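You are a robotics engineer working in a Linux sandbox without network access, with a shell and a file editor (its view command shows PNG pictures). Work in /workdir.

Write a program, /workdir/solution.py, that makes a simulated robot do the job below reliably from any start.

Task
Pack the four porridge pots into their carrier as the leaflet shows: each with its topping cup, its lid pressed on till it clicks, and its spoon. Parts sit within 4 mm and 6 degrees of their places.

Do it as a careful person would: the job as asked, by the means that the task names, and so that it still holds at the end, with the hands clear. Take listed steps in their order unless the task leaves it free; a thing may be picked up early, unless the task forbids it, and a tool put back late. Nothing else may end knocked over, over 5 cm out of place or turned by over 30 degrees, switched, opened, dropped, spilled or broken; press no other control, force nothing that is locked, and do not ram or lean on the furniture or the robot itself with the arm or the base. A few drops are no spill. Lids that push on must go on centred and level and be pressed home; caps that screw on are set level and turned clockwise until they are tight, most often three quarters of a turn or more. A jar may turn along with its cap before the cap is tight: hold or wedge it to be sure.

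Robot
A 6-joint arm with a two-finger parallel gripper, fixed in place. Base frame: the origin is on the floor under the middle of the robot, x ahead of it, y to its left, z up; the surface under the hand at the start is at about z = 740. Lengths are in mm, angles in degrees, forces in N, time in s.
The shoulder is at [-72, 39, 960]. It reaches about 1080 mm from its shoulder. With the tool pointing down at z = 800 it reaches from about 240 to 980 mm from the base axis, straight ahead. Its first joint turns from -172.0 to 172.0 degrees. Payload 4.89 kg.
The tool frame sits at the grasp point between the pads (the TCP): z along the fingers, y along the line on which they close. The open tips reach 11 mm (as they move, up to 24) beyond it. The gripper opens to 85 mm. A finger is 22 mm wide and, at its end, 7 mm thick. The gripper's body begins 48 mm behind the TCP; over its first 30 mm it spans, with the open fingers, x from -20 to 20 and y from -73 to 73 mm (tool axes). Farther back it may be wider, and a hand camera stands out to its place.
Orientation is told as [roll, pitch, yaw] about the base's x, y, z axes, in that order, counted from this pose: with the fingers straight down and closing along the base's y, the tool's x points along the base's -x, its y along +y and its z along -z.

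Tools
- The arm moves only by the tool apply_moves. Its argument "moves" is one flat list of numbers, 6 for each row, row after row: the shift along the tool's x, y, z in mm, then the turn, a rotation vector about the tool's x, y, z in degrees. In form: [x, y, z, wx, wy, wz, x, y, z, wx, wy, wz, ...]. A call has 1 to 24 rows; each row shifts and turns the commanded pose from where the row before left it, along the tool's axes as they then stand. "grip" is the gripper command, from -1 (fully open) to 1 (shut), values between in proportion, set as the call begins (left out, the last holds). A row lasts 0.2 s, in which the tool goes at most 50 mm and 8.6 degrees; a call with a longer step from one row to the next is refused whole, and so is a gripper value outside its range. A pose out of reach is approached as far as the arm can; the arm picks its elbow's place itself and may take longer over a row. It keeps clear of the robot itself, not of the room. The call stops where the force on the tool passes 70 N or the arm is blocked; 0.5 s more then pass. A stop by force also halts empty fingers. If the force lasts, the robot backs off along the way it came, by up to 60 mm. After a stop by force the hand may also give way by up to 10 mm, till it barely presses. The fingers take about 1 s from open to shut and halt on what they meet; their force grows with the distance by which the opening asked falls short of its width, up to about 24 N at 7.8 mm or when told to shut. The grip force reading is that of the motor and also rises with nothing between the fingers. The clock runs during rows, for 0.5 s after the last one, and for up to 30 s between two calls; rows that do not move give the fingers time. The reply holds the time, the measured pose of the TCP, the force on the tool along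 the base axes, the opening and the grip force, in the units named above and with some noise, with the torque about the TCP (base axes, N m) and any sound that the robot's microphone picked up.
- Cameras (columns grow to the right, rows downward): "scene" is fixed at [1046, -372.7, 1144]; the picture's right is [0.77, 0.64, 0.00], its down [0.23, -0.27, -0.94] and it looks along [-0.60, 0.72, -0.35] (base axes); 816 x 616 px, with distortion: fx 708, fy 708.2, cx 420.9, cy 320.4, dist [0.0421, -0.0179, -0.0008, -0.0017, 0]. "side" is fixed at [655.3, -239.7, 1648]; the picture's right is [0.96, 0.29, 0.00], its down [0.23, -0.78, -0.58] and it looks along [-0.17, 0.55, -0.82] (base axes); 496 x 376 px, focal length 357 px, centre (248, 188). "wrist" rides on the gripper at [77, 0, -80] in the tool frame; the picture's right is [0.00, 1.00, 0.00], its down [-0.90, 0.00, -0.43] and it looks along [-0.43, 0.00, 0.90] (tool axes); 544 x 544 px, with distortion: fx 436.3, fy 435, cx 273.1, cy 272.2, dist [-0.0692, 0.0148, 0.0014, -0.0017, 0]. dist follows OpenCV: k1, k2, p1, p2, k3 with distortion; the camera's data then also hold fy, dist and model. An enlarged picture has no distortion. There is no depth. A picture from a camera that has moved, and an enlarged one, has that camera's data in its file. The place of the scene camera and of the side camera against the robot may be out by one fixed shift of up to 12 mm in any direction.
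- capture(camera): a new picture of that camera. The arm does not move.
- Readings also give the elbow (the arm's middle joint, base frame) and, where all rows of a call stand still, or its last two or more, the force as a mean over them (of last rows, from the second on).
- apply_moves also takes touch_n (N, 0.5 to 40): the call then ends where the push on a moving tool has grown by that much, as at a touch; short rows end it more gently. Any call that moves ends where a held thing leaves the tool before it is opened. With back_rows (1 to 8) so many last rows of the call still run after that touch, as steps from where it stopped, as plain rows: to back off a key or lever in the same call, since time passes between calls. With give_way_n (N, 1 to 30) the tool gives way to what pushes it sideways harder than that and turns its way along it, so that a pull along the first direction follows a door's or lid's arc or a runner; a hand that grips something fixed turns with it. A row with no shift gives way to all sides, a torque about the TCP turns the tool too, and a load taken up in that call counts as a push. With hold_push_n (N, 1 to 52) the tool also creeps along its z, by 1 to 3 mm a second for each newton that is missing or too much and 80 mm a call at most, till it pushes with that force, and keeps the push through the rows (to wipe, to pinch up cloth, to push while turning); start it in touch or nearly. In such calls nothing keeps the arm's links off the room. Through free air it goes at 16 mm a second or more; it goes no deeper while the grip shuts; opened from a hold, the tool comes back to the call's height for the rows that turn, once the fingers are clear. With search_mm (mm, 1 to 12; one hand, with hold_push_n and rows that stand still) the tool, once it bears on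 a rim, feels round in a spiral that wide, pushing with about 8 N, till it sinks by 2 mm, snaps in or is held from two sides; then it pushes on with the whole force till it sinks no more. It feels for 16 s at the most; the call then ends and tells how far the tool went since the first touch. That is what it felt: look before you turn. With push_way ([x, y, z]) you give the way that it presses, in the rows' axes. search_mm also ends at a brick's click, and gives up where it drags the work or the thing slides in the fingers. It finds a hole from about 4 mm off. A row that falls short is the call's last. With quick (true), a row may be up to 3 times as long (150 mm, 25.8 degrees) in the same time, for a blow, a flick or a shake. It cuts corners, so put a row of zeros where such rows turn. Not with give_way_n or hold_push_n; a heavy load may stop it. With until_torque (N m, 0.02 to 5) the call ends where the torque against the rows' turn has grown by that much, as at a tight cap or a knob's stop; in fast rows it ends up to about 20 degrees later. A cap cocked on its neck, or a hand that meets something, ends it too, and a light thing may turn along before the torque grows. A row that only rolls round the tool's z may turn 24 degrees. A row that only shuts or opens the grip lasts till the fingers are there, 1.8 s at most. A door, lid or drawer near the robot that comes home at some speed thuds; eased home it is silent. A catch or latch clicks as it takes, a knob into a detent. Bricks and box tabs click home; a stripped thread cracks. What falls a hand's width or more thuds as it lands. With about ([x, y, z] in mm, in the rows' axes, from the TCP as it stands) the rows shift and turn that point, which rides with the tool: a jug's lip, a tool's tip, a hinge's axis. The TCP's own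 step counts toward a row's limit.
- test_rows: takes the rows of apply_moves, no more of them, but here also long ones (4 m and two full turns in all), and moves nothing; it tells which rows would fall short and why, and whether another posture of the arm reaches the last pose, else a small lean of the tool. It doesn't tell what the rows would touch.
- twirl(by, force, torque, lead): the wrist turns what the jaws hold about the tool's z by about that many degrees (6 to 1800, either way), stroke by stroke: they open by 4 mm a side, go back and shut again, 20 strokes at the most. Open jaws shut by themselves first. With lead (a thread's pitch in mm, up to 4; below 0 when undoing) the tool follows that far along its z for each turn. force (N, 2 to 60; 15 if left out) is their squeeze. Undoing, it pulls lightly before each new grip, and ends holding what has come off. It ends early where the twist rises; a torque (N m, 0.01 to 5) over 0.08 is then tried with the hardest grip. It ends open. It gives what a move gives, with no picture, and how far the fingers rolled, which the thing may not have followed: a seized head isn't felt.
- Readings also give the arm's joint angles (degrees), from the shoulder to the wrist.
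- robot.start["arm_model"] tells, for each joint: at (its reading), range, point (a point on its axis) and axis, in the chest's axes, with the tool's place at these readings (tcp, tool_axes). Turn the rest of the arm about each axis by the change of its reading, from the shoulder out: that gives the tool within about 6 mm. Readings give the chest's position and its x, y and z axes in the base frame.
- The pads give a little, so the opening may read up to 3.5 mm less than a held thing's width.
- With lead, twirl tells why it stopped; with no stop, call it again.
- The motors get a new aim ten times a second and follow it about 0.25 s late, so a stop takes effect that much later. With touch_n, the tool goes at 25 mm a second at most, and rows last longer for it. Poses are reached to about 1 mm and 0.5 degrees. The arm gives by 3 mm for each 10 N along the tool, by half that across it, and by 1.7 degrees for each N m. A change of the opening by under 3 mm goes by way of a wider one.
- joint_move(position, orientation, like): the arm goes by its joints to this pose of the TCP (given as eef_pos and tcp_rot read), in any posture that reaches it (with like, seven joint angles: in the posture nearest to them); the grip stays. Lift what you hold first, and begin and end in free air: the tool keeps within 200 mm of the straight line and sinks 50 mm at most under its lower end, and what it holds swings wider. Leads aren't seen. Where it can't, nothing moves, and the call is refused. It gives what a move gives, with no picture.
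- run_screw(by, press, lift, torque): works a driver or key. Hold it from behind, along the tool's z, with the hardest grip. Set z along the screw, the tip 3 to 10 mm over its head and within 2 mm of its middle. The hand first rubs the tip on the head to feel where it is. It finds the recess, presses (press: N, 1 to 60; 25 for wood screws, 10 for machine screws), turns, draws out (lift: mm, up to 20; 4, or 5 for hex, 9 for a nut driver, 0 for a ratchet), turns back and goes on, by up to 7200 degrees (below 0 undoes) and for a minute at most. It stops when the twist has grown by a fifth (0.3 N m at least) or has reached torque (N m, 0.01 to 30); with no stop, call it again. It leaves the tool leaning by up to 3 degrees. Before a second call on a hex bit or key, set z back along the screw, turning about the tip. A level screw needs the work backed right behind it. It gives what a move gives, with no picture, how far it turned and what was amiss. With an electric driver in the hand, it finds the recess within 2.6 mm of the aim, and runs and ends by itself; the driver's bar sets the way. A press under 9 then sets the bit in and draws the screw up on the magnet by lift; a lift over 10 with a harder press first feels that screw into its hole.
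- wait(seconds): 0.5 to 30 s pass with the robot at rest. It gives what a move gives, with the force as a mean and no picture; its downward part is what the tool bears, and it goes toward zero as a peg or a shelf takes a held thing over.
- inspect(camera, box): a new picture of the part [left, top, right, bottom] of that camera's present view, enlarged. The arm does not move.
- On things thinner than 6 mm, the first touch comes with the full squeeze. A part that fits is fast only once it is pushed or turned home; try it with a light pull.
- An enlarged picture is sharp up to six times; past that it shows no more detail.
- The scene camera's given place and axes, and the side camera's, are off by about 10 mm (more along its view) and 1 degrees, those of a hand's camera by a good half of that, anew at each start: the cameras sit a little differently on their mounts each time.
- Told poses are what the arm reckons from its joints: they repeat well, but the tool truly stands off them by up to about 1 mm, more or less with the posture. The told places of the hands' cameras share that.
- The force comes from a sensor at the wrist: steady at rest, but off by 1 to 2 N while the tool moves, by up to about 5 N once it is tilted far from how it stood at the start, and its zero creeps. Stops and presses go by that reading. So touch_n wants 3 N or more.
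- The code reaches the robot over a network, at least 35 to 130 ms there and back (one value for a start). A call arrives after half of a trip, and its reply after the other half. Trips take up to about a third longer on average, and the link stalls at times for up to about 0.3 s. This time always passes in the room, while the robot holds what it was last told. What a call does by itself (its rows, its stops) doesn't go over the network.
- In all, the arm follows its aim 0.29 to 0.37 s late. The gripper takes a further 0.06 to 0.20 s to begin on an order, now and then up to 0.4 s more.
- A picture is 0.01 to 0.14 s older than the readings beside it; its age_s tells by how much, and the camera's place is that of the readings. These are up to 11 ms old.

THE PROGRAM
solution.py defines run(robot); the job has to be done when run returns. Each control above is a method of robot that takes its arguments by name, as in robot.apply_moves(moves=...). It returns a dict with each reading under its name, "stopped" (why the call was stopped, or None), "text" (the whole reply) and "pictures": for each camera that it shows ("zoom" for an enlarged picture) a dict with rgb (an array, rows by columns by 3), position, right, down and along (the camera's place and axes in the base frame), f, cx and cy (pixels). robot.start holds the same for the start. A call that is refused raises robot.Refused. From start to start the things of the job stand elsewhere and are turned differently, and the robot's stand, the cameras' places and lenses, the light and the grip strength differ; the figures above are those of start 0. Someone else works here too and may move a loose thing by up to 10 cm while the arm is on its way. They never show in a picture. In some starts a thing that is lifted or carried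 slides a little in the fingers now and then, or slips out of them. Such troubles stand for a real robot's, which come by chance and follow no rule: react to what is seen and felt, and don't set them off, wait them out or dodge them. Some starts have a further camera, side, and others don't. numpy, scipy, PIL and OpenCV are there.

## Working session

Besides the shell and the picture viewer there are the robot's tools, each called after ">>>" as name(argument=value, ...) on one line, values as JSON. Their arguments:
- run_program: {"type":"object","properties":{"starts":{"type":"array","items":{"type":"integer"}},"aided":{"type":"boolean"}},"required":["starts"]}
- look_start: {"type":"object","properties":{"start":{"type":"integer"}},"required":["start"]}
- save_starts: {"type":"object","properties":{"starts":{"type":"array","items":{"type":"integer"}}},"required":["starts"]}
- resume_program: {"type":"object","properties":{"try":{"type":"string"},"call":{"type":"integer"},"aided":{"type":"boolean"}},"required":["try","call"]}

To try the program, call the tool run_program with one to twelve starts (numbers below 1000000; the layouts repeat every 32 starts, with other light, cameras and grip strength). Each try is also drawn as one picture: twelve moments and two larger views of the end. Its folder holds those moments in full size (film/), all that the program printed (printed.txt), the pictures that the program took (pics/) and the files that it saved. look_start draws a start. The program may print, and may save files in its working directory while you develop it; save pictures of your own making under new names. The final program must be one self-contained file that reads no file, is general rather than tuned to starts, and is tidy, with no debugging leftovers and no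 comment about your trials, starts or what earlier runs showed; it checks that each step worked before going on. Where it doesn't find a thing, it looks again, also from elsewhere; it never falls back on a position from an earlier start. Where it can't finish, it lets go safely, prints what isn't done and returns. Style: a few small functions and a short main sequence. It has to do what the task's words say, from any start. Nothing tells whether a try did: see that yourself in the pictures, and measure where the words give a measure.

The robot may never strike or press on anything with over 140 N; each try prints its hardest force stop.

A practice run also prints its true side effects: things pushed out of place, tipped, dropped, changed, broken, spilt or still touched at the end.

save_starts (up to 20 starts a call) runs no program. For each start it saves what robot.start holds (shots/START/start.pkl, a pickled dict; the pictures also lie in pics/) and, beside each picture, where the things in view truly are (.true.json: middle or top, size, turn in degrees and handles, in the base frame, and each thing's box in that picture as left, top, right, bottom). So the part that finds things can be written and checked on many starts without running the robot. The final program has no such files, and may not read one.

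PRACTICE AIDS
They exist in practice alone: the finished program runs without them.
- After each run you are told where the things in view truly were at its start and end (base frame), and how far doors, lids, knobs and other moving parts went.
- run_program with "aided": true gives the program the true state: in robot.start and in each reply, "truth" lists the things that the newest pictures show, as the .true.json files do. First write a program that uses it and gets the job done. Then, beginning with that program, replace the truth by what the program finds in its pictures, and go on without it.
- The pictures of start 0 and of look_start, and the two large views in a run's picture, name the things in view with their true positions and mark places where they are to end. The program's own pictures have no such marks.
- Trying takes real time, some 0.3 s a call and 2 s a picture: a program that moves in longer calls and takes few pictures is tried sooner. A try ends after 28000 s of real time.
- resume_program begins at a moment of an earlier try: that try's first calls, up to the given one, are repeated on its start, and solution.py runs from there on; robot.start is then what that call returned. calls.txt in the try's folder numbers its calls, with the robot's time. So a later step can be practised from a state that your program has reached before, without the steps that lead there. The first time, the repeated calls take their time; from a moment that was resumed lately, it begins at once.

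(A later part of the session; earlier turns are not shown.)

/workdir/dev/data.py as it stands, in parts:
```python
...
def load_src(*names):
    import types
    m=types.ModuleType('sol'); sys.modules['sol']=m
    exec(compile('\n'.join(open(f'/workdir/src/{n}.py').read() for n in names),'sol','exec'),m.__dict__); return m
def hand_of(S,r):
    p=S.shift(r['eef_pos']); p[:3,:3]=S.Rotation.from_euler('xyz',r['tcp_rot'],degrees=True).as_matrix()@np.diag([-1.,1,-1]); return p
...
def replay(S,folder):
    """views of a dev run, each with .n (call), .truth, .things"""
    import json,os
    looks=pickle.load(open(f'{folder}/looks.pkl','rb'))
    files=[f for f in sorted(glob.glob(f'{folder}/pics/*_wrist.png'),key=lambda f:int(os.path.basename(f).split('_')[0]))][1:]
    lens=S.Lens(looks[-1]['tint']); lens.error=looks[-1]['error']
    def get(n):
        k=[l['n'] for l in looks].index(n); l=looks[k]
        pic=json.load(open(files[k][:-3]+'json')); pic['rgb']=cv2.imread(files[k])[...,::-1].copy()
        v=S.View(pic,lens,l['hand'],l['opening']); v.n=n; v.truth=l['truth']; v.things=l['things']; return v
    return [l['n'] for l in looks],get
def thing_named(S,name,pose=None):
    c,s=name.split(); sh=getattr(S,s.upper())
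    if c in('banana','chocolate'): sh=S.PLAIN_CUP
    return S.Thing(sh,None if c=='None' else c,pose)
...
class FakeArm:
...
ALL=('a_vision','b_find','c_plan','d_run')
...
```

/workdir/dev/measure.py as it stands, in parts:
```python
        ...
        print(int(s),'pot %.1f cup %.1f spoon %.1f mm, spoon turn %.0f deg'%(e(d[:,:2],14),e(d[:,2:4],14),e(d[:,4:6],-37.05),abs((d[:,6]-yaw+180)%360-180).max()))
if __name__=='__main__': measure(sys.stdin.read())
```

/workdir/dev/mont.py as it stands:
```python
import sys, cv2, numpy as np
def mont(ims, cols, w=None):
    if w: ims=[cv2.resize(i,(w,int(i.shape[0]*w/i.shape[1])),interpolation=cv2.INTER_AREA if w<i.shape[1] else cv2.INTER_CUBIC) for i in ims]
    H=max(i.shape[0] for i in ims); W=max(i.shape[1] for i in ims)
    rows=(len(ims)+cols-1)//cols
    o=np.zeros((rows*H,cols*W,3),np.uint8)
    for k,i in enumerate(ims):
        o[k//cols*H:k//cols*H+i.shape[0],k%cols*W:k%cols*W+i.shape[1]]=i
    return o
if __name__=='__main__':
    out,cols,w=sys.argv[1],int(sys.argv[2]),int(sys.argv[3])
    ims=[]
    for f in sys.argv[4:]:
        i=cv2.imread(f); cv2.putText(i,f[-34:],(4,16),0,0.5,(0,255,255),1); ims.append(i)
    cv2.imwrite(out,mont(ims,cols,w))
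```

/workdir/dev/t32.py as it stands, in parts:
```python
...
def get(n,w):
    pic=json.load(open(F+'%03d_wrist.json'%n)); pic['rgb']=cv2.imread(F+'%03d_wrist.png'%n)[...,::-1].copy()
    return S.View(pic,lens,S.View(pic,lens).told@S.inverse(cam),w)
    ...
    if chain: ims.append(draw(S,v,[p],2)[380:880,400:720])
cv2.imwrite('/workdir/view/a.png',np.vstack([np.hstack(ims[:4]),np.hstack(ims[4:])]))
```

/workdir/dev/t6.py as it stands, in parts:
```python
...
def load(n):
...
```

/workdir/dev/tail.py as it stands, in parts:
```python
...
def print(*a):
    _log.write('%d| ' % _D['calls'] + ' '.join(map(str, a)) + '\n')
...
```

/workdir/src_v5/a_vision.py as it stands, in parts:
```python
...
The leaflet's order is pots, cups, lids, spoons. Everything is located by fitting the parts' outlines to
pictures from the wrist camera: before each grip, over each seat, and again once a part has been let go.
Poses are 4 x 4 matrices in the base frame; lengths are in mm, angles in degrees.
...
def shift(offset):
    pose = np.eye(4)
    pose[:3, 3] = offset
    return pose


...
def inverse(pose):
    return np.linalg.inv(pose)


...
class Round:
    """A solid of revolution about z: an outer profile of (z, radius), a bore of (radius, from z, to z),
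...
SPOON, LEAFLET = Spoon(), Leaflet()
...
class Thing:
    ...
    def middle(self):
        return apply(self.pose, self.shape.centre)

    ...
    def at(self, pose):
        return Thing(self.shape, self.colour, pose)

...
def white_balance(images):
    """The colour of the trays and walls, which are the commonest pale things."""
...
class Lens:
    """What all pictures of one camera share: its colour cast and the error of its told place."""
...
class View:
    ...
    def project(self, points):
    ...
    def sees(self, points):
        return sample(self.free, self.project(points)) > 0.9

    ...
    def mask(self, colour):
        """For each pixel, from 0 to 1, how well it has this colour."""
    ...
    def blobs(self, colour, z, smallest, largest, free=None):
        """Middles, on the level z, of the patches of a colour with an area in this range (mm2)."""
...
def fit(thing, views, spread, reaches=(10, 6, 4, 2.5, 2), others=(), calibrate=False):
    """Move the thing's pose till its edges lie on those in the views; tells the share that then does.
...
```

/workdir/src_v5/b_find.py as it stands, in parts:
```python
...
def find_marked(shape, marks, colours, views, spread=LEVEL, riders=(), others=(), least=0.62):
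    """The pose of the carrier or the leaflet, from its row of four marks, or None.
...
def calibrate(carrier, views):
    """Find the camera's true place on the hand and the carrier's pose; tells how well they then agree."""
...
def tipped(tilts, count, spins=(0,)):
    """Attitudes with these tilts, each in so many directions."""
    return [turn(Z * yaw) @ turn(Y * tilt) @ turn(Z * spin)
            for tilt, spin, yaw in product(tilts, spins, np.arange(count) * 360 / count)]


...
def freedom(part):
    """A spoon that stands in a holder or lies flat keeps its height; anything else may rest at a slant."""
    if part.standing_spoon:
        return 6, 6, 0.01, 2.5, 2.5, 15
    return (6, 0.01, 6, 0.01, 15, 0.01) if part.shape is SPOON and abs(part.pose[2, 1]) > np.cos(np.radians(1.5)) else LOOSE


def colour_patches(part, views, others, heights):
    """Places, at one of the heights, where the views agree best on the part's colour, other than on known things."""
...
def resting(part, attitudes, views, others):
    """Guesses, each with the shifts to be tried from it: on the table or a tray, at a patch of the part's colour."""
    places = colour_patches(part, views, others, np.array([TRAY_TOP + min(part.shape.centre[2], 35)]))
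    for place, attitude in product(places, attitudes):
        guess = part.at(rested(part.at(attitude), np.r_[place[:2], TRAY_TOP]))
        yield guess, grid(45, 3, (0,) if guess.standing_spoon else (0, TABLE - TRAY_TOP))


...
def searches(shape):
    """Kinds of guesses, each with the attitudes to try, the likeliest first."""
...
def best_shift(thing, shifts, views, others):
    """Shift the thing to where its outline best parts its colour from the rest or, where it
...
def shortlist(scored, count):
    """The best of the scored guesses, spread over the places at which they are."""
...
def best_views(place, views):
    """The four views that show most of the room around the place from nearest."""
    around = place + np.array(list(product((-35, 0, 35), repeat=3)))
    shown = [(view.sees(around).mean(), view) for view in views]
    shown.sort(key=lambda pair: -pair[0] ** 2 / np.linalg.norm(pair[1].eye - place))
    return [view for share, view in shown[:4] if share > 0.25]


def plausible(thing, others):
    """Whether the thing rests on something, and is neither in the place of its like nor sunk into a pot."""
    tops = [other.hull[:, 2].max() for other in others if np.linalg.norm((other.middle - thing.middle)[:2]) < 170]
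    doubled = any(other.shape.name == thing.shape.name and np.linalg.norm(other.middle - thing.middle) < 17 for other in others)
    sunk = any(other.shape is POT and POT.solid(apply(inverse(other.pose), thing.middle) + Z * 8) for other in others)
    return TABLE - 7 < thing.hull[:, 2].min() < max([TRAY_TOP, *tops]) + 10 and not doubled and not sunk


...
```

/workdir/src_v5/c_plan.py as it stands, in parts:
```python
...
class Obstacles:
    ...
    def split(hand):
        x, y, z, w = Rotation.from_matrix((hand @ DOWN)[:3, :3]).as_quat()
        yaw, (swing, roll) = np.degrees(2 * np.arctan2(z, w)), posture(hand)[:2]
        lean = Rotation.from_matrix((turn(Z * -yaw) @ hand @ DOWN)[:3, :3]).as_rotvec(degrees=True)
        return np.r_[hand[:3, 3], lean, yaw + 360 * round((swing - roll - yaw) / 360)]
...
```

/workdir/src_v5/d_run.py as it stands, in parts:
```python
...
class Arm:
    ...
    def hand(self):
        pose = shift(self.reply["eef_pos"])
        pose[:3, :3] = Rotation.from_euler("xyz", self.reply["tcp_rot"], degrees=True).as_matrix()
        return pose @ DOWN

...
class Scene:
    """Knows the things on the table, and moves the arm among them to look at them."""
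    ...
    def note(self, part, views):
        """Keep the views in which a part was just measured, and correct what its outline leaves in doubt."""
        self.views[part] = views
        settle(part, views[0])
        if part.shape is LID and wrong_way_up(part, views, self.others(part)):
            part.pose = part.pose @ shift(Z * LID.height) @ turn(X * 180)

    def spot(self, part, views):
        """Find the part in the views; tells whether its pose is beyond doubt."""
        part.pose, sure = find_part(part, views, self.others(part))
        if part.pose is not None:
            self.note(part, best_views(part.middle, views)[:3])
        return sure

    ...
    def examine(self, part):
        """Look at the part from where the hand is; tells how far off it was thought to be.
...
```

```bash
cd /workdir/dev && cat > t40.py <<'EOF'
from data import *
import json,os,time
np.set_printoptions(suppress=True,precision=1,linewidth=200)
S=load_src(*ALL); F='/workdir/runs/035_start124/pics/'
st=pickle.load(open('/workdir/shots/124/start.pkl','rb')); lens=S.Lens(S.white_balance([st['pictures']['scene']['rgb']]))
cam=S.inverse(hand_of(S,st))@S.View(st['pictures']['wrist'],lens).told
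N=sorted(int(os.path.basename(f)[:3]) for f in glob.glob(F+'*_wrist.png'))[1:]
def get(n,w=85):
    pic=json.load(open(F+'%03d_wrist.json'%n)); pic['rgb']=cv2.imread(F+'%03d_wrist.png'%n)[...,::-1].copy()
    v=S.View(pic,lens,S.View(pic,lens).told@S.inverse(cam),w); v.n=n; return v
V=[get(n) for n in N[:4]]; car=S.Thing(S.CARRIER); print(S.calibrate(car,V))
V+=[get(n) for n in N[4:14]]; lens.tint=S.white_balance([v.rgb for v in V]); S.fit(car,V,S.LEVEL,(4,3,2,2),calibrate=True)
for v in V: v.masks.clear()
V+=[get(n) for n in N[14:24]]
cup=S.Thing(S.PLAIN_CUP,'chocolate',S.shift([839,371,740]))
if __name__=='__main__':
    ims=[]
    for v in V+[get(n) for n in N if 203<n<300]:
        if v.sees(cup.middle[None])[0]:
            u,w=v.project(cup.middle).astype(int)
            im=np.pad(v.rgb[...,::-1],((70,70),(70,70),(0,0)))[w:w+140,u:u+140]; m=np.pad(v.mask('chocolate'),70)[w:w+140,u:u+140]
            im=np.vstack([im,np.dstack([m]*3)]).copy(); cv2.putText(im,str(v.n),(2,12),0,.45,(0,255,255)); ims.append(im)
            print(v.n,u,w,[b for b in v.blobs('chocolate',764,90,7000).round() if np.linalg.norm(b[:2]-(839,371))<80])
    while len(ims)%9: ims.append(ims[0]*0)
    cv2.imwrite('/workdir/view/a.png',np.vstack([np.hstack(ims[k:k+9]) for k in range(0,len(ims),9)]))
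EOF
python3 t40.py
```

```text
0.9336304254876774
16 205 477 [array([830., 368., 764.])]
33 150 340 [array([834., 371., 764.])]
36 376 343 [array([835., 369., 764.])]
39 320 444 [array([831., 368., 764.])]
61 243 294 [array([836., 371., 764.])]
208 317 465 [array([831., 368., 764.])]
220 54 299 [array([834., 371., 764.])]
223 285 325 [array([835., 370., 764.])]
225 520 293 [array([835., 364., 764.])]
236 203 481 [array([830., 368., 764.])]
240 379 344 [array([834., 369., 764.])]
242 152 340 [array([834., 371., 764.])]
253 318 444 [array([832., 368., 764.])]
272 245 293 [array([836., 371., 764.])]
277 265 257 [array([838., 371., 764.])]
279 268 263 [array([836., 371., 764.])]
281 271 272 [array([837., 371., 764.])]
283 274 258 [array([837., 372., 764.])]
285 277 356 [array([840., 374., 764.]), array([779., 368., 764.]), array([863., 324., 764.])]
```

View /workdir/view/a.png

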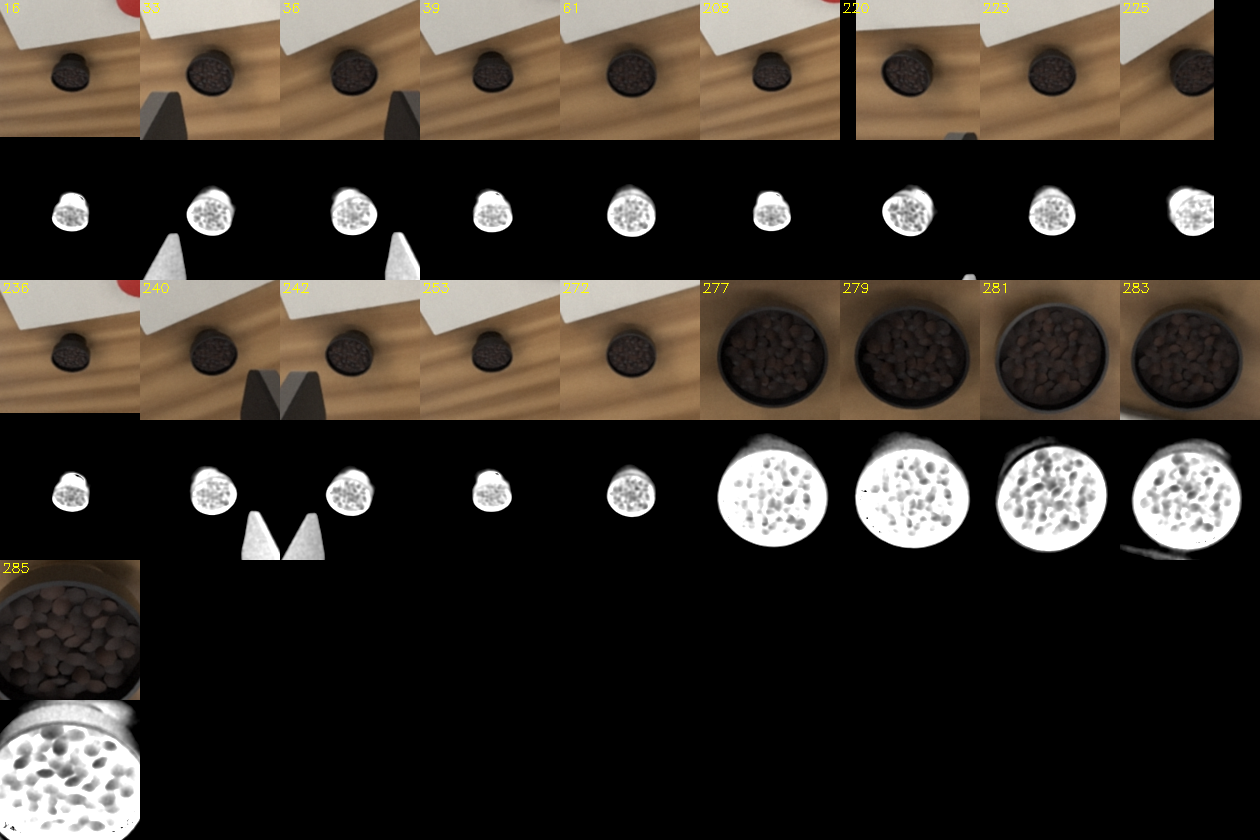

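```bash
cd /workdir/dev && cat > t41.py <<'EOF'
from t40 import *
sc=S.Scene(FakeArm(V[-1].hand)); sc.carrier.pose=car.pose
views=V[:14]
leaflet=S.find_marked(S.LEAFLET,S.LEAFLET.marks,[d[0] for d in S.DAYS],views,least=.5); print('leaflet',None if leaflet is None else leaflet[:3,3])
if leaflet is not None: sc.fixtures.append(S.Thing(S.LEAFLET,None,leaflet))
for p in sc.parts:
    if p.colour=='chocolate':
        others=sc.others(p)
        print('patches',np.array(S.colour_patches(p,views,others,np.array([764.]))))
        for rank,(kind,att) in enumerate(S.searches(p.shape)):
            gs=[(S.best_shift(g,sh,S.best_views(g.middle,views)[:3],others),g) for g,sh in kind(p,att,views,others)]
            print(rank,kind.__name__,len(gs))
            for s,g in sorted(gs,key=lambda x:-x[0])[:8]: print('    ',round(s,2),g.middle,round(g.tilt))
            for g in S.shortlist(gs,4+2*rank):
                ch=S.best_views(g.middle,views); S.fit(g,ch,S.freedom(g),(8,6,6,5),others); q=S.fit(g,ch,S.freedom(g),(5,4,3,2),others)
                print('  fit %.2f'%q,g.middle,round(g.tilt),S.plausible(g,others),[v.n for v in ch])
    print(p,sc.spot(p,views),None if p.pose is None else p.middle)
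EOF
python3 t41.py
```

```text
0.9336304254876774
leaflet [553.3 658.3 740. ]
red pot True [113.  547.8 782.6]
yellow pot True [323.3 486.1 782.6]
green pot True [304.7 873.  782.7]
blue pot True [227.3 752.8 792.6]
hazelnut cup True [309.3 349.6 754.7]
patches [[ 345.9  526.2  764. ]
 [ 834.1  366.2  764. ]
 [ 314.8  502.5  764. ]
 [ 105.9  566.1  764. ]
 [ 272.   863.9  764. ]
 [1004.5  167.   764. ]
 [ 692.4  147.2  764. ]
 [ 330.9  463.4  764. ]
 [ 976.1  120.6  764. ]
 [1166.8  273.6  764. ]
 [ 242.   792.2  764. ]
 [1085.7  208.4  764. ]
 [ 134.5  297.6  764. ]
 [ 243.5  833.7  764. ]
 [1107.4  296.7  764. ]
 [  33.2  310.   764. ]
 [1001.4   35.5  764. ]
 [ 313.   935.5  764. ]]
0 resting 18
     0.46 [834.1 369.2 754. ] 0
     0.17 [221.  789.2 764. ] 0
     0.16 [310.  920.5 764. ] 0
     0.15 [991.1  99.6 764. ] 0
     0.13 [219.5 797.7 754. ] 0
     0.12 [1043.7  214.4  754. ] 0
     0.1 [1010.5  179.   754. ] 0
     0.09 [117.9 545.1 764. ] 0
  fit 0.63 [844.6 374.7 746.7] 33 False [36, 33, 16, 14]
  fit 0.14 [220.8 790.5 764.9] 7 True [26, 28, 21, 23]
  fit 0.13 [309.1 920.1 763.5] 6 True [28, 21, 26, 23]
  fit 0.38 [993.6 100.2 762. ] 4 True [14, 36]
1 resting 738
     0.43 [834.1 369.2 758.2] 14
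     0.42 [834.1 369.2 758.2] 14
     0.42 [831.1 366.2 758.2] 14
     0.41 [840.1 378.2 763.1] 70
     0.41 [843.1 369.2 763.1] 70
     0.41 [843.1 375.2 763.1] 70
     0.41 [831.1 369.2 758.2] 14
     0.4 [831.1 366.2 758.2] 14
  fit 0.69 [840.2 372.6 748.4] 13 False [36, 33, 16, 14]
  fit 0.69 [840.  372.6 748.5] 13 False [36, 33, 16, 14]
  fit 0.64 [844.4 374.8 747.1] 34 False [36, 33, 16, 14]
  fit 0.44 [1049.4  213.8  757.8] 29 True [36, 14]
  fit 0.38 [946.3  96.3 759.6] 28 True [14, 36]
  fit 0.63 [323.4 483.6 755.4] 163 False [5, 7, 2, 18]
2 colourless 125
     0.21 [492. 486. 764.] 180
     0.2 [438. 534. 754.] 180
     0.19 [384. 405. 764.] 180
     0.19 [498. 477. 764.] 180
     0.18 [663. 648. 764.] 180
     0.17 [390. 600. 764.] 180
     0.17 [225. 750. 764.] 180
     0.16 [111. 540. 764.] 180
  fit 0.42 [492.6 487.8 760.5] 172 True [11, 5, 7, 31]
  fit 0.56 [386.3 404.  766.4] 168 True [5, 11, 7, 2]
  fit 0.37 [662.5 649.5 764.7] 172 True [31, 2, 5, 18]
  fit 0.48 [390.2 599.6 766.2] 158 True [7, 11, 28, 31]
  fit 0.43 [226.2 747.5 768.6] 148 False [26, 28, 21, 23]
  fit 0.49 [110.8 541.9 762.8] 170 False [23, 21, 26, 28]
  fit 0.34 [671.9 428.9 758.2] 173 True [33, 7, 31, 16]
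  fit 0.37 [491.5 307.5 768.1] 166 True [2, 16, 18, 14]
3 perched 456
     0.59 [850.3 372.8 744. ] 45
     0.58 [847.3 378.8 744. ] 45
     0.57 [844.3 372.8 744. ] 27
     0.56 [844.3 375.8 744. ] 27
     0.55 [850.3 375.8 744. ] 45
     0.55 [838.3 372.8 750. ] 14
     0.54 [838.3 369.8 750. ] 14
     0.52 [850.3 366.8 744. ] 45
  fit 0.65 [845.7 374.2 746.3] 36 False [36, 33, 16, 14]
  fit 0.64 [845.2 375.1 746. ] 35 False [36, 33, 16, 14]
  fit 0.65 [845.1 374.6 746.2] 34 False [36, 33, 16, 14]
  fit 0.64 [845.  375.  746.1] 34 False [36, 33, 16, 14]
  fit 0.55 [228.  751.4 819.6] 9 False [26, 28, 21, 23]
  fit 0.65 [845.5 374.4 746.4] 36 False [36, 33, 16, 14]
  fit 0.35 [342.5 503.3 801.5] 70 False [7, 5, 2, 18]
  fit 0.50 [223.8 750.3 817.2] 16 False [26, 28, 21, 23]
  fit 0.64 [844.8 374.8 746.4] 34 False [36, 33, 16, 14]
  fit 0.37 [115.8 547.8 785.5] 161 False [23, 21, 26, 28]
chocolate cup False [386.2 403.9 769. ]
raspberry cup True [220.2 495.4 756. ]
banana cup False None
red lid True [666.6 375.9 759.8]
yellow lid True [591.  266.7 759.8]
green lid True [728.4 131.1 750. ]
blue lid True [496.6 303.6 756.3]
red spoon True [175.7 569.9 804.5]
yellow spoon True [105.2 640.1 804.5]
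green spoon True [528.5 217.  804.5]
blue spoon True [599.8 146.5 804.5]
```

>>> save_starts(starts=[104,105,106,107,108,109,110,111,113,114,115,116,117,118,119,120,121,122,123,126])

```text
shots/104: start.pkl, pics/000_scene.true.json, pics/000_wrist.true.json, pics/000_side.true.json
shots/105: start.pkl, pics/000_scene.true.json, pics/000_wrist.true.json, pics/000_side.true.json
shots/106: start.pkl, pics/000_scene.true.json, pics/000_wrist.true.json, pics/000_side.true.json
shots/107: start.pkl, pics/000_scene.true.json, pics/000_wrist.true.json, pics/000_side.true.json
shots/108: start.pkl, pics/000_scene.true.json, pics/000_wrist.true.json, pics/000_side.true.json
shots/109: start.pkl, pics/000_scene.true.json, pics/000_wrist.true.json, pics/000_side.true.json
shots/110: start.pkl, pics/000_scene.true.json, pics/000_wrist.true.json, pics/000_side.true.json
shots/111: start.pkl, pics/000_scene.true.json, pics/000_wrist.true.json, pics/000_side.true.json
shots/113: start.pkl, pics/000_scene.true.json, pics/000_wrist.true.json, pics/000_side.true.json
shots/114: start.pkl, pics/000_scene.true.json, pics/000_wrist.true.json, pics/000_side.true.json
shots/115: start.pkl, pics/000_scene.true.json, pics/000_wrist.true.json, pics/000_side.true.json
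shots/116: start.pkl, pics/000_scene.true.json, pics/000_wrist.true.json, pics/000_side.true.json
shots/117: start.pkl, pics/000_scene.true.json, pics/000_wrist.true.json, pics/000_side.true.json
shots/118: start.pkl, pics/000_scene.true.json, pics/000_wrist.true.json, pics/000_side.true.json
shots/119: start.pkl, pics/000_scene.true.json, pics/000_wrist.true.json, pics/000_side.true.json
shots/120: start.pkl, pics/000_scene.true.json, pics/000_wrist.true.json, pics/000_side.true.json
shots/121: start.pkl, pics/000_scene.true.json, pics/000_wrist.true.json, pics/000_side.true.json
shots/122: start.pkl, pics/000_scene.true.json, pics/000_wrist.true.json, pics/000_side.true.json
shots/123: start.pkl, pics/000_scene.true.json, pics/000_wrist.true.json, pics/000_side.true.json
shots/126: start.pkl, pics/000_scene.true.json, pics/000_wrist.true.json, pics/000_side.true.json
```

>>> save_starts(starts=[127])

```text
shots/127: start.pkl, pics/000_scene.true.json, pics/000_wrist.true.json, pics/000_side.true.json
```

```bash
cd /workdir && cat dev/t5.py; nproc; ls runs | cut -d_ -f1 | uniq -c | tail -22 | tr '\n' ' '; ls shots/124 shots/124/pics; head -c 900 shots/124/pics/000_scene.true.json
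```

```text
from data import *
import time
S=load_src('a_vision','b_find'); np.set_printoptions(suppress=True,precision=1,linewidth=200)
def run(n,show=False):
    st,T,V=survey(S,f'/workdir/runs/009_start{n}/data.pkl'); t0=time.time()
    c=S.Thing(S.CARRIER); q=S.calibrate(c,V); t=[t for t in T if 'carrier' in t['name']][0]
    L=S.Thing(S.LEAFLET,None,S.find_marked(S.LEAFLET,S.LEAFLET.marks,[d[0] for d in S.DAYS],V))
    out='%d cal %.2f %s leaflet %s %.1fs '%(n,q,c.middle[:2]-t['centre'][:2],L.pose is not None and '%.2f'%S.fit(L,V,S.LEVEL,(2,)),time.time()-t0)
    known=[c]+([L] if L.pose is not None else [])
    parts=[S.Thing(S.POT,d[0]) for d in S.DAYS]+[S.Thing(S.PLAIN_CUP if d[1] in('banana','chocolate') else S.CUP,d[1]) for d in S.DAYS]+[S.Thing(k,d[0]) for k in (S.LID,S.SPOON) for d in S.DAYS]
    for p in parts:
        t1=time.time(); p.pose,sure=S.find_part(p,V,known)
        if not sure or time.time()-t1>6: out+='{%s %s %.0fs} '%(p,sure,time.time()-t1)
        if p.pose is None: out+=f'[{p} NONE] '; continue
        q=S.fit(p.at(p.pose),S.best_views(p.middle,V),S.LOOSE,(2,),known); known.append(p)
        if str(p)=='blue lid': continue
        t=min([t for t in T if p.shape.name==t['name'].split()[-1]],key=lambda t:np.linalg.norm(p.middle-t['centre']))
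        e=np.linalg.norm(p.middle-t['centre']); dt=S.angle(p.pose[:3,2],S.Z)-t['tilt']
        if p.shape is S.SPOON: dt=(S.heading(p.pose[:3,0])-t['yaw']+180)%360-180
        if e>3 or abs(dt)>5 or q<.52: out+='[%s %.2f %.1f %.0f] '%(p,q,e,dt)
    tr=S.find_trays(parts[12:],V,known); out+=' trays '+' '.join('%.2f'%S.fit(t,V,S.LEVEL,(3,),known) for t in tr if t.shape is S.TRAY)+' '; known+=tr
    if show: cv2.imwrite('/workdir/view/a.png',mont([draw(S,V[k],known) for k in show],2,900))
    return out+'%.0fs'%(time.time()-t0)
if __name__=='__main__':
    if len(sys.argv)>1: print(run(int(sys.argv[1]),[int(k) for k in sys.argv[2:]]))
    else:
        from multiprocessing import Pool
        for o in Pool(2).imap(run,STARTS): print(o)
2
      1 013       8 014       1 015       1 016       4 017      10 018       3 019       2 020       1 021       1 022       2 023       3 024       2 025       1 026       2 027       1 028       3 029       8 030      12 031       1 033       6 034      12 035 shots/124:
pics
start.pkl

shots/124/pics:
000_scene.json
000_scene.png
000_scene.true.json
000_side.json
000_side.png
000_side.true.json
000_wrist.json
000_wrist.png
000_wrist.true.json
{"time_s": 0.0, "things": [{"name": "pot carrier", "centre": [463.0, 503.0, 756.0], "size": [320.0, 104.0, 33.0], "yaw": -45.0, "tilt": 0, "foot_top_z": [740.0, 773.0], "box": [379, 300, 567, 405]}, {"name": "porridge pot", "centre": [114.0, 548.0, 782.0], "size": [58.0, 58.0, 85.0], "yaw": 8.0, "tilt": 0, "foot_top_z": [740.0, 825.0], "box": [211, 282, 253, 345]}, {"name": "hazelnut cup", "centre": [311.0, 350.0, 754.0], "size": [52.0, 52.0, 28.0], "yaw": -82.0, "tilt": 0, "foot_top_z": [740.0, 768.0], "box": [314, 375, 355, 410]}, {"name": "porridge spoon", "centre": [177.0, 570.0, 804.0], "size":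 [25.0, 6.0, 109.0], "yaw": -45.0, "tilt": 0, "foot_top_z": [750.0, 859.0], "box": [268, 263, 280, 319]}, {"name": "porridge pot", "centre": [325.0, 486.0, 782.0], "size": [58.0, 58.0, 85.0], "yaw": -34.0, "tilt": 0, "foot_top_z": [740.0, 825.0], "box": [340, 300, 381, 366]}, {"name": "chocola
```

```bash
cd /workdir/dev && cat > t42.py <<'EOF'
from data import *
import json,os,time
np.set_printoptions(suppress=True,precision=1,linewidth=200)
S=load_src(*ALL)
RUNS=[(31,n) for n in range(104,116)]+[(35,n) for n in range(116,128)]
def load(run,n):
    F='/workdir/runs/%03d_start%d/pics/'%(run,n)
    st=pickle.load(open(f'/workdir/shots/{n}/start.pkl','rb')); lens=S.Lens(S.white_balance([st['pictures']['scene']['rgb']]))
    cam=S.inverse(hand_of(S,st))@S.View(st['pictures']['wrist'],lens).told
    N=sorted(int(os.path.basename(f)[:3]) for f in glob.glob(F+'*_wrist.png'))[1:]
    def get(k,w=85):
        pic=json.load(open(F+'%03d_wrist.json'%k)); pic['rgb']=cv2.imread(F+'%03d_wrist.png'%k)[...,::-1].copy()
        v=S.View(pic,lens,S.View(pic,lens).told@S.inverse(cam),w); v.n=k; return v
    T=[]
    for f in glob.glob(f'/workdir/shots/{n}/pics/*.true.json'):
        for t in json.load(open(f))['things']:
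            if not any(u['name']==t['name'] and np.linalg.norm(np.array(u['centre'])-t['centre'])<5 for u in T): T.append(t)
    V=[get(k) for k in N[:4]]; sc=S.Scene(FakeArm(V[-1].hand)); q=S.calibrate(sc.carrier,V)
    V+=[get(k) for k in N[4:14]]; lens.tint=S.white_balance([v.rgb for v in V])
    for v in V: v.masks.clear()
    S.fit(sc.carrier,V,S.LEVEL,(4,3,2,2),calibrate=True)
    leaflet=S.find_marked(S.LEAFLET,S.LEAFLET.marks,[d[0] for d in S.DAYS],V,least=.5)
    if leaflet is not None: sc.fixtures.append(S.Thing(S.LEAFLET,None,leaflet))
    return sc,V,T,q,get,N
def truth_for(p,T):
    same=[t for t in T if p.shape.name==t['name'].split()[-1] and (p.shape.name!='cup' or p.colour in t['name'])]
    return min(same,key=lambda t:np.linalg.norm(p.middle-t['centre'])) if same else None
def one(a):
    t0=time.process_time(); sc,V,T,q,_,_=load(*a); out='%d cal %.2f '%(a[1],q)
    for p in sc.parts:
        t1=time.process_time(); sure=sc.spot(p,V); dt=time.process_time()-t1
        if p.pose is None: out+=f'[{p} NONE] '; continue
        t=truth_for(p,T); e=np.linalg.norm(p.middle-t['centre']) if t else -1; tl=p.tilt-t['tilt'] if t else 0
        if str(p)=='blue lid': e=tl=0
        if not sure or e>3.5 or abs(tl)>6 or p.shape is S.PLAIN_CUP: out+='[%s %s e%.1f t%.0f %.0fs] '%(p,'' if sure else 'UNSURE',e,tl,dt)
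    return out+'%.0fs'%(time.process_time()-t0)
if __name__=='__main__':
    from multiprocessing import Pool
    cv2.setNumThreads(1)
    for o in Pool(2).imap(one,[r for r in RUNS if len(sys.argv)<2 or str(r[1]) in sys.argv]): print(o,flush=True)
EOF
OMP_NUM_THREADS=1 OPENBLAS_NUM_THREADS=1 timeout 570 python3 t42.py | tee /workdir/dev/t42_before.txt
```

```text
104 cal 0.94 [chocolate cup  e0.8 t1 0s] [banana cup  e1.7 t2 0s] 14s
105 cal 0.93 [hazelnut cup UNSURE e1.9 t5 11s] [chocolate cup  e2.3 t6 1s] [banana cup  e1.6 t2 0s] 23s
106 cal 0.90 [yellow pot UNSURE e1.9 t0 4s] [green pot UNSURE e1.4 t1 11s] [chocolate cup UNSURE e2.7 t8 13s] [banana cup  e1.8 t1 0s] 37s
107 cal 0.95 [chocolate cup  e0.3 t-0 0s] [banana cup  e1.6 t1 0s] 13s
108 cal 0.95 [red pot UNSURE e1.6 t2 14s] [chocolate cup  e2.0 t5 1s] [banana cup  e2.6 t3 0s] 22s
109 cal 0.94 [chocolate cup UNSURE e2.3 t5 11s] [banana cup  e1.2 t1 0s] 24s
110 cal 0.96 [chocolate cup  e0.8 t-1 0s] [banana cup  e0.4 t1 0s] 9s
111 cal 0.95 [chocolate cup  e2.0 t4 0s] [banana cup  e1.0 t0 0s] 14s
112 cal 0.94 [chocolate cup  e2.2 t1 0s] [raspberry cup  e2.8 t-7 0s] [banana cup  e1.2 t1 0s] 13s
113 cal 0.92 [hazelnut cup UNSURE e3.7 t3 11s] [chocolate cup UNSURE e3.3 t3 16s] [raspberry cup UNSURE e3.5 t3 1s] [banana cup  e3.1 t3 0s] [red spoon  e3.5 t1 1s] [green spoon  e4.0 t0 1s] 37s
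114 cal 0.95 [chocolate cup  e1.5 t5 0s] [banana cup  e1.4 t1 0s] 9s
115 cal 0.94 [chocolate cup  e0.6 t-1 6s] [banana cup  e0.6 t2 0s] 15s
116 cal 0.90 [chocolate cup  e1.5 t4 0s] [banana cup  e1.1 t2 0s] 14s
117 cal 0.94 [chocolate cup  e2.3 t4 0s] [banana cup  e0.9 t1 0s] 11s
118 cal 0.95 [chocolate cup  e1.4 t4 0s] [banana cup  e0.9 t-1 0s] 13s
119 cal 0.94 [chocolate cup  e2.7 t4 0s] [banana cup  e0.7 t1 0s] 10s
120 cal 0.96 [chocolate cup  e1.2 t1 0s] [banana cup  e1.1 t1 0s] 14s
121 cal 0.95 [chocolate cup  e1.8 t4 1s] [banana cup  e1.6 t0 0s] 14s
122 cal 0.91 [hazelnut cup UNSURE e0.9 t2 12s] [chocolate cup UNSURE e1.4 t3 13s] [banana cup  e1.2 t2 0s] 34s
123 cal 0.94 [chocolate cup UNSURE e1.5 t1 12s] [banana cup  e1.7 t0 1s] 22s
124 cal 0.93 [chocolate cup UNSURE e454.2 t168 14s] [raspberry cup  e4.1 t-14 0s] [banana cup NONE] 34s
125 cal 0.94 [chocolate cup  e1.5 t2 9s] [banana cup  e1.6 t1 0s] 25s
126 cal 0.87 [hazelnut cup UNSURE e2.6 t2 10s] [chocolate cup UNSURE e3.9 t7 12s] [banana cup  e5.2 t4 1s] 39s
127 cal 0.95 [chocolate cup  e1.2 t3 0s] [raspberry cup UNSURE e1.1 t3 1s] [banana cup  e2.0 t1 0s] 10s
```

```bash
cd /workdir/dev && cat > t43.py <<'EOF'
from t42 import *
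def job(a):
    sc,V,T,q,_,_=load(*a); t=[t for t in T if 'chocolate' in t['name']][0]; c=np.array(t['centre'])
    ims=[]
    for v in S.best_views(c,V)[:2]:
        u,w=v.project(c).astype(int)
        im=np.pad(v.rgb[...,::-1],((40,40),(40,40),(0,0)))[w:w+80,u:u+80]; m=np.pad(v.mask('chocolate'),40)[w:w+80,u:u+80]
        ims.append(np.vstack([im,np.dstack([m]*3)]))
    im=cv2.resize(np.hstack(ims),None,fx=1.5,fy=1.5); cv2.putText(im,str(a[1]),(2,12),0,.45,(0,255,255))
    for p in sc.pots: sc.spot(p,V)
    views=[(v.rgb,v.told,v.focal,v.principal,v.dist,v.hand) for v in V]
    return im
if __name__=='__main__':
    from multiprocessing import Pool
    ims=Pool(2).map(job,RUNS)
    cv2.imwrite('/workdir/view/a.png',np.vstack([np.hstack(ims[k:k+6]) for k in range(0,24,6)]))
EOF
OMP_NUM_THREADS=1 OPENBLAS_NUM_THREADS=1 timeout 570 python3 t43.py
```

```text
(no output)
```

View /workdir/view/a.png

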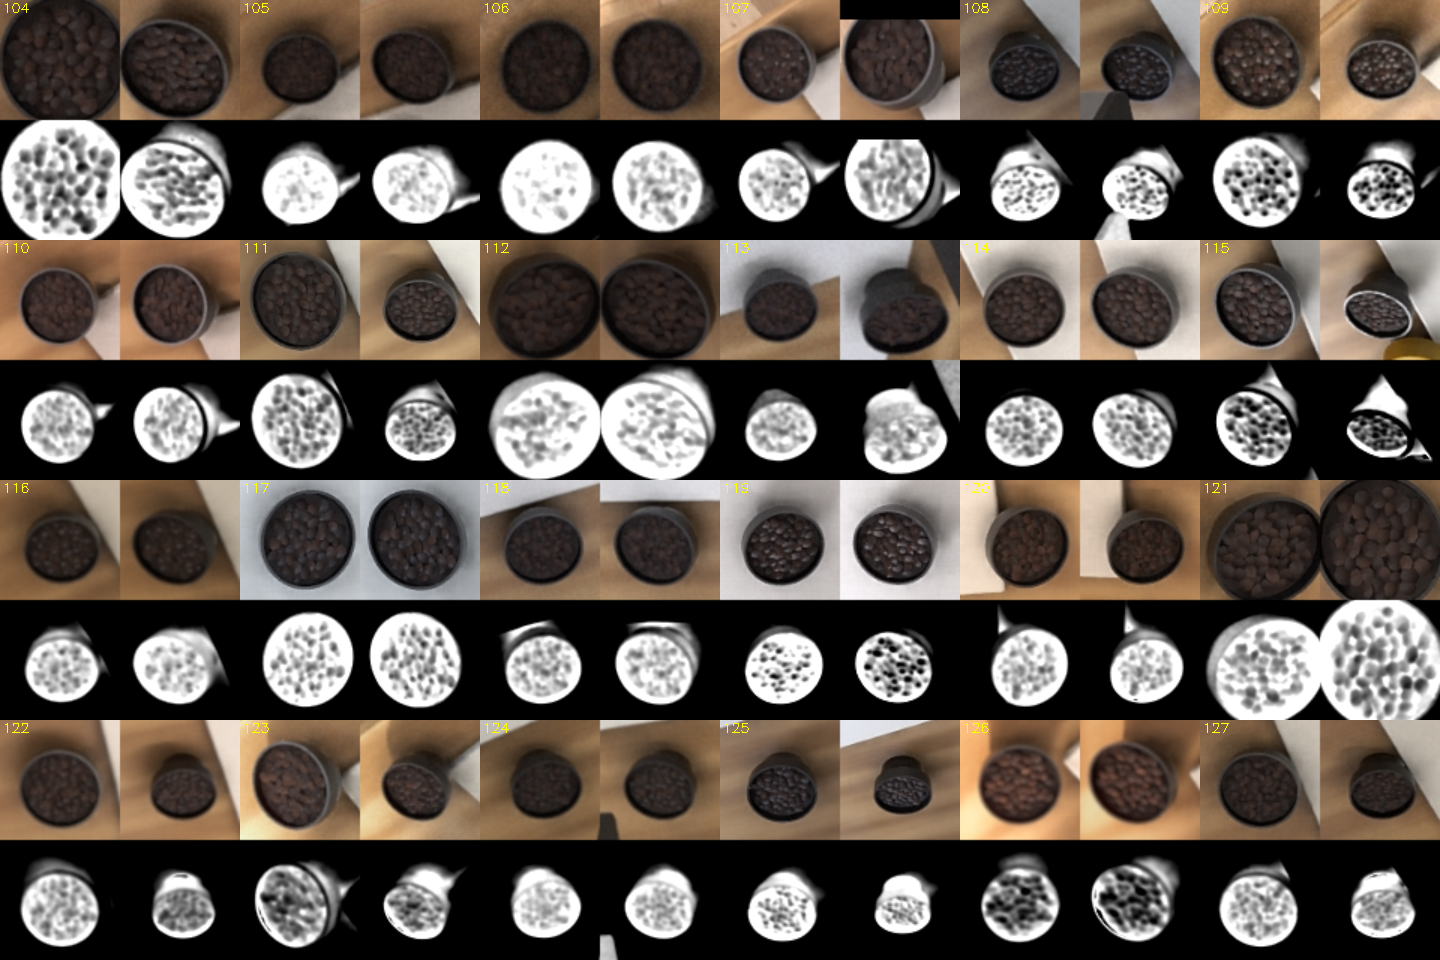

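```bash
cd /workdir/dev && cat > t44.py <<'EOF'
from t42 import *
DARK=S.Round("cup",S.CUP_PROFILE,(24.35,28,99),S.CUP_RINGS)
def job(a):
    sc,V,T,q,_,_=load(*a); t=[t for t in T if 'chocolate' in t['name']][0]; c=np.array(t['centre'])
    for p in sc.pots: sc.spot(p,V)
    others=sc.others(); out='%d t%d '%(a[1],t['tilt'])
    for shape in (S.PLAIN_CUP,DARK):
        p=S.Thing(shape,'chocolate')
        gs=[(S.best_shift(g,sh,S.best_views(g.middle,V)[:3],others),g) for g,sh in S.resting(p,S.tipped([0],1),V,others)]
        gs.sort(key=lambda x:-x[0]); k=int(np.argmin([np.linalg.norm(g.middle-c) for _,g in gs])); s,g0=gs[k]
        out+='| #%d %.2f e%4.1f '%(k,s,np.linalg.norm(g0.middle-c))
        for spread in (S.LOOSE,S.LEVEL,(6,6,3,3,3,20)):
            g=g0.at(g0.pose); ch=S.best_views(g.middle,V); S.fit(g,ch,spread,(8,6,6,5),others); q=S.fit(g,ch,spread,(5,4,3,2),others)
            out+='(%.2f e%4.1f t%2.0f) '%(q,np.linalg.norm(g.middle-c),g.tilt)
    return out
if __name__=='__main__':
    from multiprocessing import Pool
    for o in Pool(2).imap(job,RUNS): print(o,flush=True)
EOF
OMP_NUM_THREADS=1 OPENBLAS_NUM_THREADS=1 timeout 570 python3 t44.py
```

```text
104 t0 | #0 0.58 e 1.5 (0.71 e 0.8 t 1) (0.71 e 0.6 t 0) (0.71 e 0.8 t 1) | #0 0.37 e 3.4 (0.60 e 0.9 t 1) (0.59 e 0.6 t 0) (0.61 e 0.9 t 1) 
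105 t0 | #0 0.54 e 1.0 (0.70 e 1.7 t 6) (0.68 e 0.6 t 0) (0.70 e 1.3 t 3) | #0 0.43 e 1.0 (0.68 e 0.8 t 1) (0.67 e 0.8 t 0) (0.67 e 0.8 t 1) 
106 t0 | #0 0.58 e 3.2 (0.65 e 2.7 t 8) (0.66 e 1.7 t 0) (0.65 e 2.7 t 1) | #0 0.34 e 7.4 (0.61 e 2.3 t 3) (0.58 e 1.7 t 0) (0.60 e 2.1 t 1) 
107 t18 | #0 0.38 e 7.3 (0.74 e 0.7 t18) (0.47 e 7.8 t 0) (0.58 e 4.1 t 8) | #0 0.26 e 6.8 (0.44 e 4.3 t25) (0.40 e 7.2 t 0) (0.43 e 5.5 t 5) 
108 t0 | #0 0.31 e 2.2 (0.71 e 1.3 t 5) (0.69 e 1.3 t 0) (0.70 e 1.4 t 4) | #0 0.40 e 4.5 (0.74 e 1.2 t 1) (0.74 e 0.9 t 0) (0.74 e 1.2 t 1) 
109 t0 | #0 0.38 e 2.7 (0.67 e 1.3 t 5) (0.66 e 1.0 t 0) (0.67 e 1.5 t 1) | #0 0.33 e 5.0 (0.67 e 1.0 t 1) (0.66 e 1.0 t 0) (0.67 e 1.0 t 1) 
110 t19 | #0 0.43 e 5.2 (0.80 e 0.8 t18) (0.54 e 5.2 t 0) (0.61 e 1.1 t10) | #0 0.34 e 6.4 (0.64 e 1.7 t17) (0.46 e 6.0 t 0) (0.53 e 2.0 t 7) 
111 t0 | #0 0.48 e 2.2 (0.71 e 1.2 t 4) (0.70 e 0.9 t 0) (0.71 e 1.4 t 2) | #0 0.39 e 3.1 (0.69 e 0.6 t 1) (0.69 e 0.8 t 0) (0.69 e 0.6 t 0) 
112 t0 | #0 0.58 e 2.0 (0.69 e 1.9 t 1) (0.70 e 1.6 t 0) (0.69 e 1.8 t 1) | #0 0.35 e 3.4 (0.73 e 1.7 t 1) (0.68 e 1.6 t 0) (0.73 e 1.7 t 1) 
113 t0 | #0 0.56 e 3.9 (0.66 e 3.4 t 3) (0.62 e 2.8 t 0) (0.66 e 3.4 t 3) | #0 0.45 e 3.9 (0.69 e 3.4 t 2) (0.66 e 2.7 t 0) (0.69 e 3.4 t 2) 
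114 t0 | #0 0.57 e 2.0 (0.73 e 0.9 t 5) (0.72 e 1.2 t 0) (0.73 e 0.8 t 4) | #0 0.32 e 1.4 (0.74 e 1.3 t 1) (0.73 e 1.2 t 0) (0.73 e 1.3 t 1) 
115 t18 | #0 0.31 e 5.1 (0.53 e14.2 t23) (0.47 e 5.3 t 0) (0.50 e 4.7 t 4) | #1 0.31 e 6.4 (0.69 e 1.6 t18) (0.39 e 7.1 t 0) (0.53 e 1.9 t 4) 
116 t0 | #0 0.48 e 1.8 (0.69 e 1.7 t 4) (0.65 e 0.1 t 0) (0.69 e 1.8 t 3) | #0 0.38 e 1.6 (0.71 e 1.3 t 1) (0.69 e 0.5 t 0) (0.71 e 1.3 t 1) 
117 t0 | #0 0.65 e 2.2 (0.77 e 1.9 t 4) (0.74 e 1.0 t 0) (0.77 e 1.8 t 4) | #0 0.37 e 2.2 (0.70 e 1.8 t 0) (0.70 e 1.0 t 0) (0.70 e 1.7 t 0) 
118 t0 | #0 0.55 e 0.7 (0.76 e 0.8 t 4) (0.72 e 0.4 t 0) (0.76 e 0.8 t 3) | #0 0.43 e 4.4 (0.69 e 1.1 t 1) (0.69 e 0.7 t 0) (0.69 e 1.0 t 1) 
119 t0 | #0 0.58 e 0.4 (0.77 e 1.7 t 4) (0.73 e 1.2 t 0) (0.77 e 1.6 t 4) | #0 0.31 e 4.7 (0.69 e 1.4 t 0) (0.69 e 1.4 t 0) (0.69 e 1.4 t 0) 
120 t20 | #0 0.47 e 6.8 (0.81 e 1.2 t21) (0.51 e 7.0 t 0) (0.69 e 2.4 t16) | #0 0.38 e 7.0 (0.69 e 1.2 t20) (0.51 e 7.0 t 0) (0.56 e 4.2 t 7) 
121 t0 | #0 0.63 e 1.6 (0.75 e 1.4 t 4) (0.77 e 1.7 t 0) (0.77 e 1.5 t 2) | #0 0.37 e10.2 (0.68 e 1.6 t 1) (0.39 e10.2 t 0) (0.68 e 1.6 t 1) 
122 t0 | #0 0.35 e 1.4 (0.63 e 1.1 t 3) (0.62 e 1.0 t 0) (0.63 e 0.9 t 1) | #0 0.35 e 1.4 (0.71 e 1.6 t 2) (0.70 e 1.1 t 0) (0.70 e 1.5 t 1) 
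123 t18 | #0 0.34 e 5.0 (0.60 e 6.9 t15) (0.50 e 5.6 t 0) (0.56 e 5.1 t 8) | #0 0.33 e 5.0 (0.70 e 2.0 t17) (0.46 e 5.8 t 0) (0.55 e 3.3 t 6) 
124 t0 | #0 0.46 e 5.2 (0.63 e 9.9 t33) (0.67 e 2.2 t 0) (0.68 e 2.1 t 1) | #0 0.42 e 2.6 (0.87 e 1.9 t 1) (0.87 e 2.1 t 0) (0.87 e 1.9 t 1) 
125 t0 | #0 0.48 e 1.5 (0.60 e 9.4 t21) (0.69 e 1.8 t 0) (0.69 e 2.1 t 1) | #0 0.46 e 4.2 (0.83 e 1.7 t 1) (0.83 e 1.7 t 0) (0.83 e 1.7 t 1) 
126 t0 | #0 0.35 e 4.1 (0.62 e 2.4 t 7) (0.61 e 2.4 t 0) (0.61 e 2.4 t 1) | #0 0.30 e 6.4 (0.67 e 2.2 t 1) (0.66 e 2.4 t 0) (0.68 e 2.1 t 1) 
127 t0 | #0 0.43 e 1.9 (0.69 e 1.2 t 3) (0.68 e 1.1 t 0) (0.70 e 1.3 t 3) | #0 0.37 e 2.5 (0.67 e 2.4 t 1) (0.65 e 1.3 t 0) (0.67 e 2.5 t 1) 
```

```bash
cd /workdir/dev && cat > t45.py <<'EOF'
from t42 import *
DARK=S.Round("cup",S.CUP_PROFILE,(24.35,28,99),S.CUP_RINGS)
def job(a):
    sc,V,T,q,get,N=load(*a); t=[t for t in T if 'chocolate' in t['name']][0]; c=np.array(t['centre'])
    for p in sc.pots: sc.spot(p,V)
    others=sc.others(); out='%d t%2d '%(a[1],t['tilt'])
    near=[]
    for k in N[14:]:
        v=get(k,68)
        if np.linalg.norm(v.hand[:3,3]-c)<105: near.append(v)
        if len(near)==2: break
    best=[]
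    for shape in (S.PLAIN_CUP,DARK):
        p=S.Thing(shape,'chocolate')
        gs=[(S.best_shift(g,sh,S.best_views(g.middle,V)[:3],others),g) for g,sh in S.resting(p,S.tipped([0],1),V,others)]
        g=min((g for _,g in gs),key=lambda g:np.linalg.norm(g.middle-c)); ch=S.best_views(g.middle,V); S.fit(g,ch,S.LOOSE,(8,6,6,5),others); best.append((S.fit(g,ch,S.LOOSE,(5,4,3,2),others),g.pose))
    pose=max(best,key=lambda b:b[0])[1]; out+='PD'[int(best[1][0]>best[0][0])]+' '
    for shape in (S.PLAIN_CUP,DARK):
        p=sc.cups[1]; p.shape=shape; p.pose=pose.copy(); sc.note(p,S.best_views(p.middle,V)[:3]); out+='| '
        for v in near:
            sc.arm.look=lambda: v; e=sc.examine(p); q=S.fit(p.at(p.pose),[v],(1,)*6,(4,3),others)
            out+='(%.2f mv%4.1f e%4.1f t%2.0f) '%(q,e,np.linalg.norm(p.middle-c),p.tilt)
    return out
if __name__=='__main__':
    from multiprocessing import Pool
    for o in Pool(2).imap(job,RUNS): print(o,flush=True)
EOF
OMP_NUM_THREADS=1 OPENBLAS_NUM_THREADS=1 timeout 570 python3 t45.py
```

```text
104 t 0 P | (0.74 mv 1.2 e 0.5 t 1) | (0.70 mv 1.1 e 0.6 t 1) 
105 t 0 P | (0.53 mv 1.5 e 1.8 t 6) | (0.71 mv 4.0 e 1.0 t 1) 
106 t 0 P | (0.73 mv 5.9 e 1.9 t 0) (0.76 mv 0.1 e 1.9 t 0) | (0.49 mv 5.8 e 1.5 t 1) (0.57 mv 0.8 e 1.9 t 0) 
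107 t18 P | (0.78 mv 1.4 e 0.3 t18) | (0.68 mv 1.2 e 0.5 t19) 
108 t 0 D | (0.73 mv 0.9 e 1.3 t 1) | (0.66 mv 1.0 e 0.9 t 1) 
109 t 0 D | (0.68 mv 1.9 e 0.9 t 3) | (0.70 mv 1.1 e 1.0 t 0) 
110 t19 P | (0.78 mv 0.7 e 1.2 t18) | (0.42 mv 1.0 e 1.3 t19) 
111 t 0 P | (0.84 mv 3.2 e 0.8 t 0) | (0.43 mv 3.4 e 0.7 t 0) 
112 t 0 D | (0.66 mv 1.3 e 1.5 t 0) | (0.72 mv 0.8 e 1.6 t 1) 
113 t 0 D | (0.53 mv 0.8 e 3.1 t 2) | (0.71 mv 0.4 e 2.8 t 1) 
114 t 0 D | (0.67 mv 0.2 e 1.2 t 1) | (0.69 mv 0.2 e 1.3 t 1) 
115 t18 D | (0.84 mv 0.3 e 0.8 t18) (0.74 mv 0.3 e 0.8 t18) | (0.50 mv 0.4 e 0.9 t18) (0.59 mv 0.3 e 0.9 t18) 
116 t 0 D | (0.56 mv 0.6 e 0.6 t 1) | (0.68 mv 0.5 e 0.5 t 1) 
117 t 0 P | (0.73 mv 3.0 e 1.1 t 0) (0.15 mv inf e 1.1 t 0) | (0.75 mv 3.2 e 1.1 t 1) (0.11 mv inf e 1.1 t 1) 
118 t 0 P | (0.65 mv 1.4 e 1.0 t 2) | (0.68 mv 2.5 e 0.3 t 1) 
119 t 0 P | (0.75 mv 3.1 e 1.5 t 1) | (0.60 mv 3.0 e 1.6 t 1) 
120 t20 P | (0.83 mv 2.2 e 0.5 t20) (0.06 mv inf e 0.5 t20) | (0.44 mv 2.5 e 0.5 t20) (0.06 mv inf e 0.5 t20) 
121 t 0 P | (0.65 mv 2.9 e 2.0 t 1) (0.81 mv 1.7 e 1.0 t 1) | (0.36 mv 2.8 e 2.0 t 2) (0.69 mv 1.2 e 1.2 t 2) 
122 t 0 D | (0.65 mv 1.5 e 1.4 t 0) | (0.54 mv 1.4 e 1.3 t 0) 
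123 t18 D | (0.82 mv 0.9 e 1.3 t18) (0.71 mv 1.5 e 1.2 t20) | (0.47 mv 0.5 e 1.4 t18) (0.59 mv 0.5 e 1.4 t18) 
124 t 0 D | (0.47 mv12.0 e 5.9 t13) (0.44 mv 2.8 e 3.9 t12) | (0.69 mv 0.7 e 2.0 t 1) (0.42 mv 0.6 e 1.8 t 1) 
125 t 0 D | (0.53 mv10.9 e 5.8 t15) (0.37 mv 7.8 e 9.2 t25) | (0.70 mv 0.4 e 1.3 t 0) (0.70 mv 0.3 e 1.5 t 0) 
126 t 0 D | (0.61 mv 2.2 e 2.5 t 2) (0.73 mv 0.5 e 2.1 t 2) | (0.32 mv 2.5 e 2.6 t 3) (0.32 mv 4.9 e 3.9 t 9) 
127 t 0 P | (0.69 mv 2.4 e 1.4 t 0) | (0.60 mv 2.5 e 1.3 t 0) 
```

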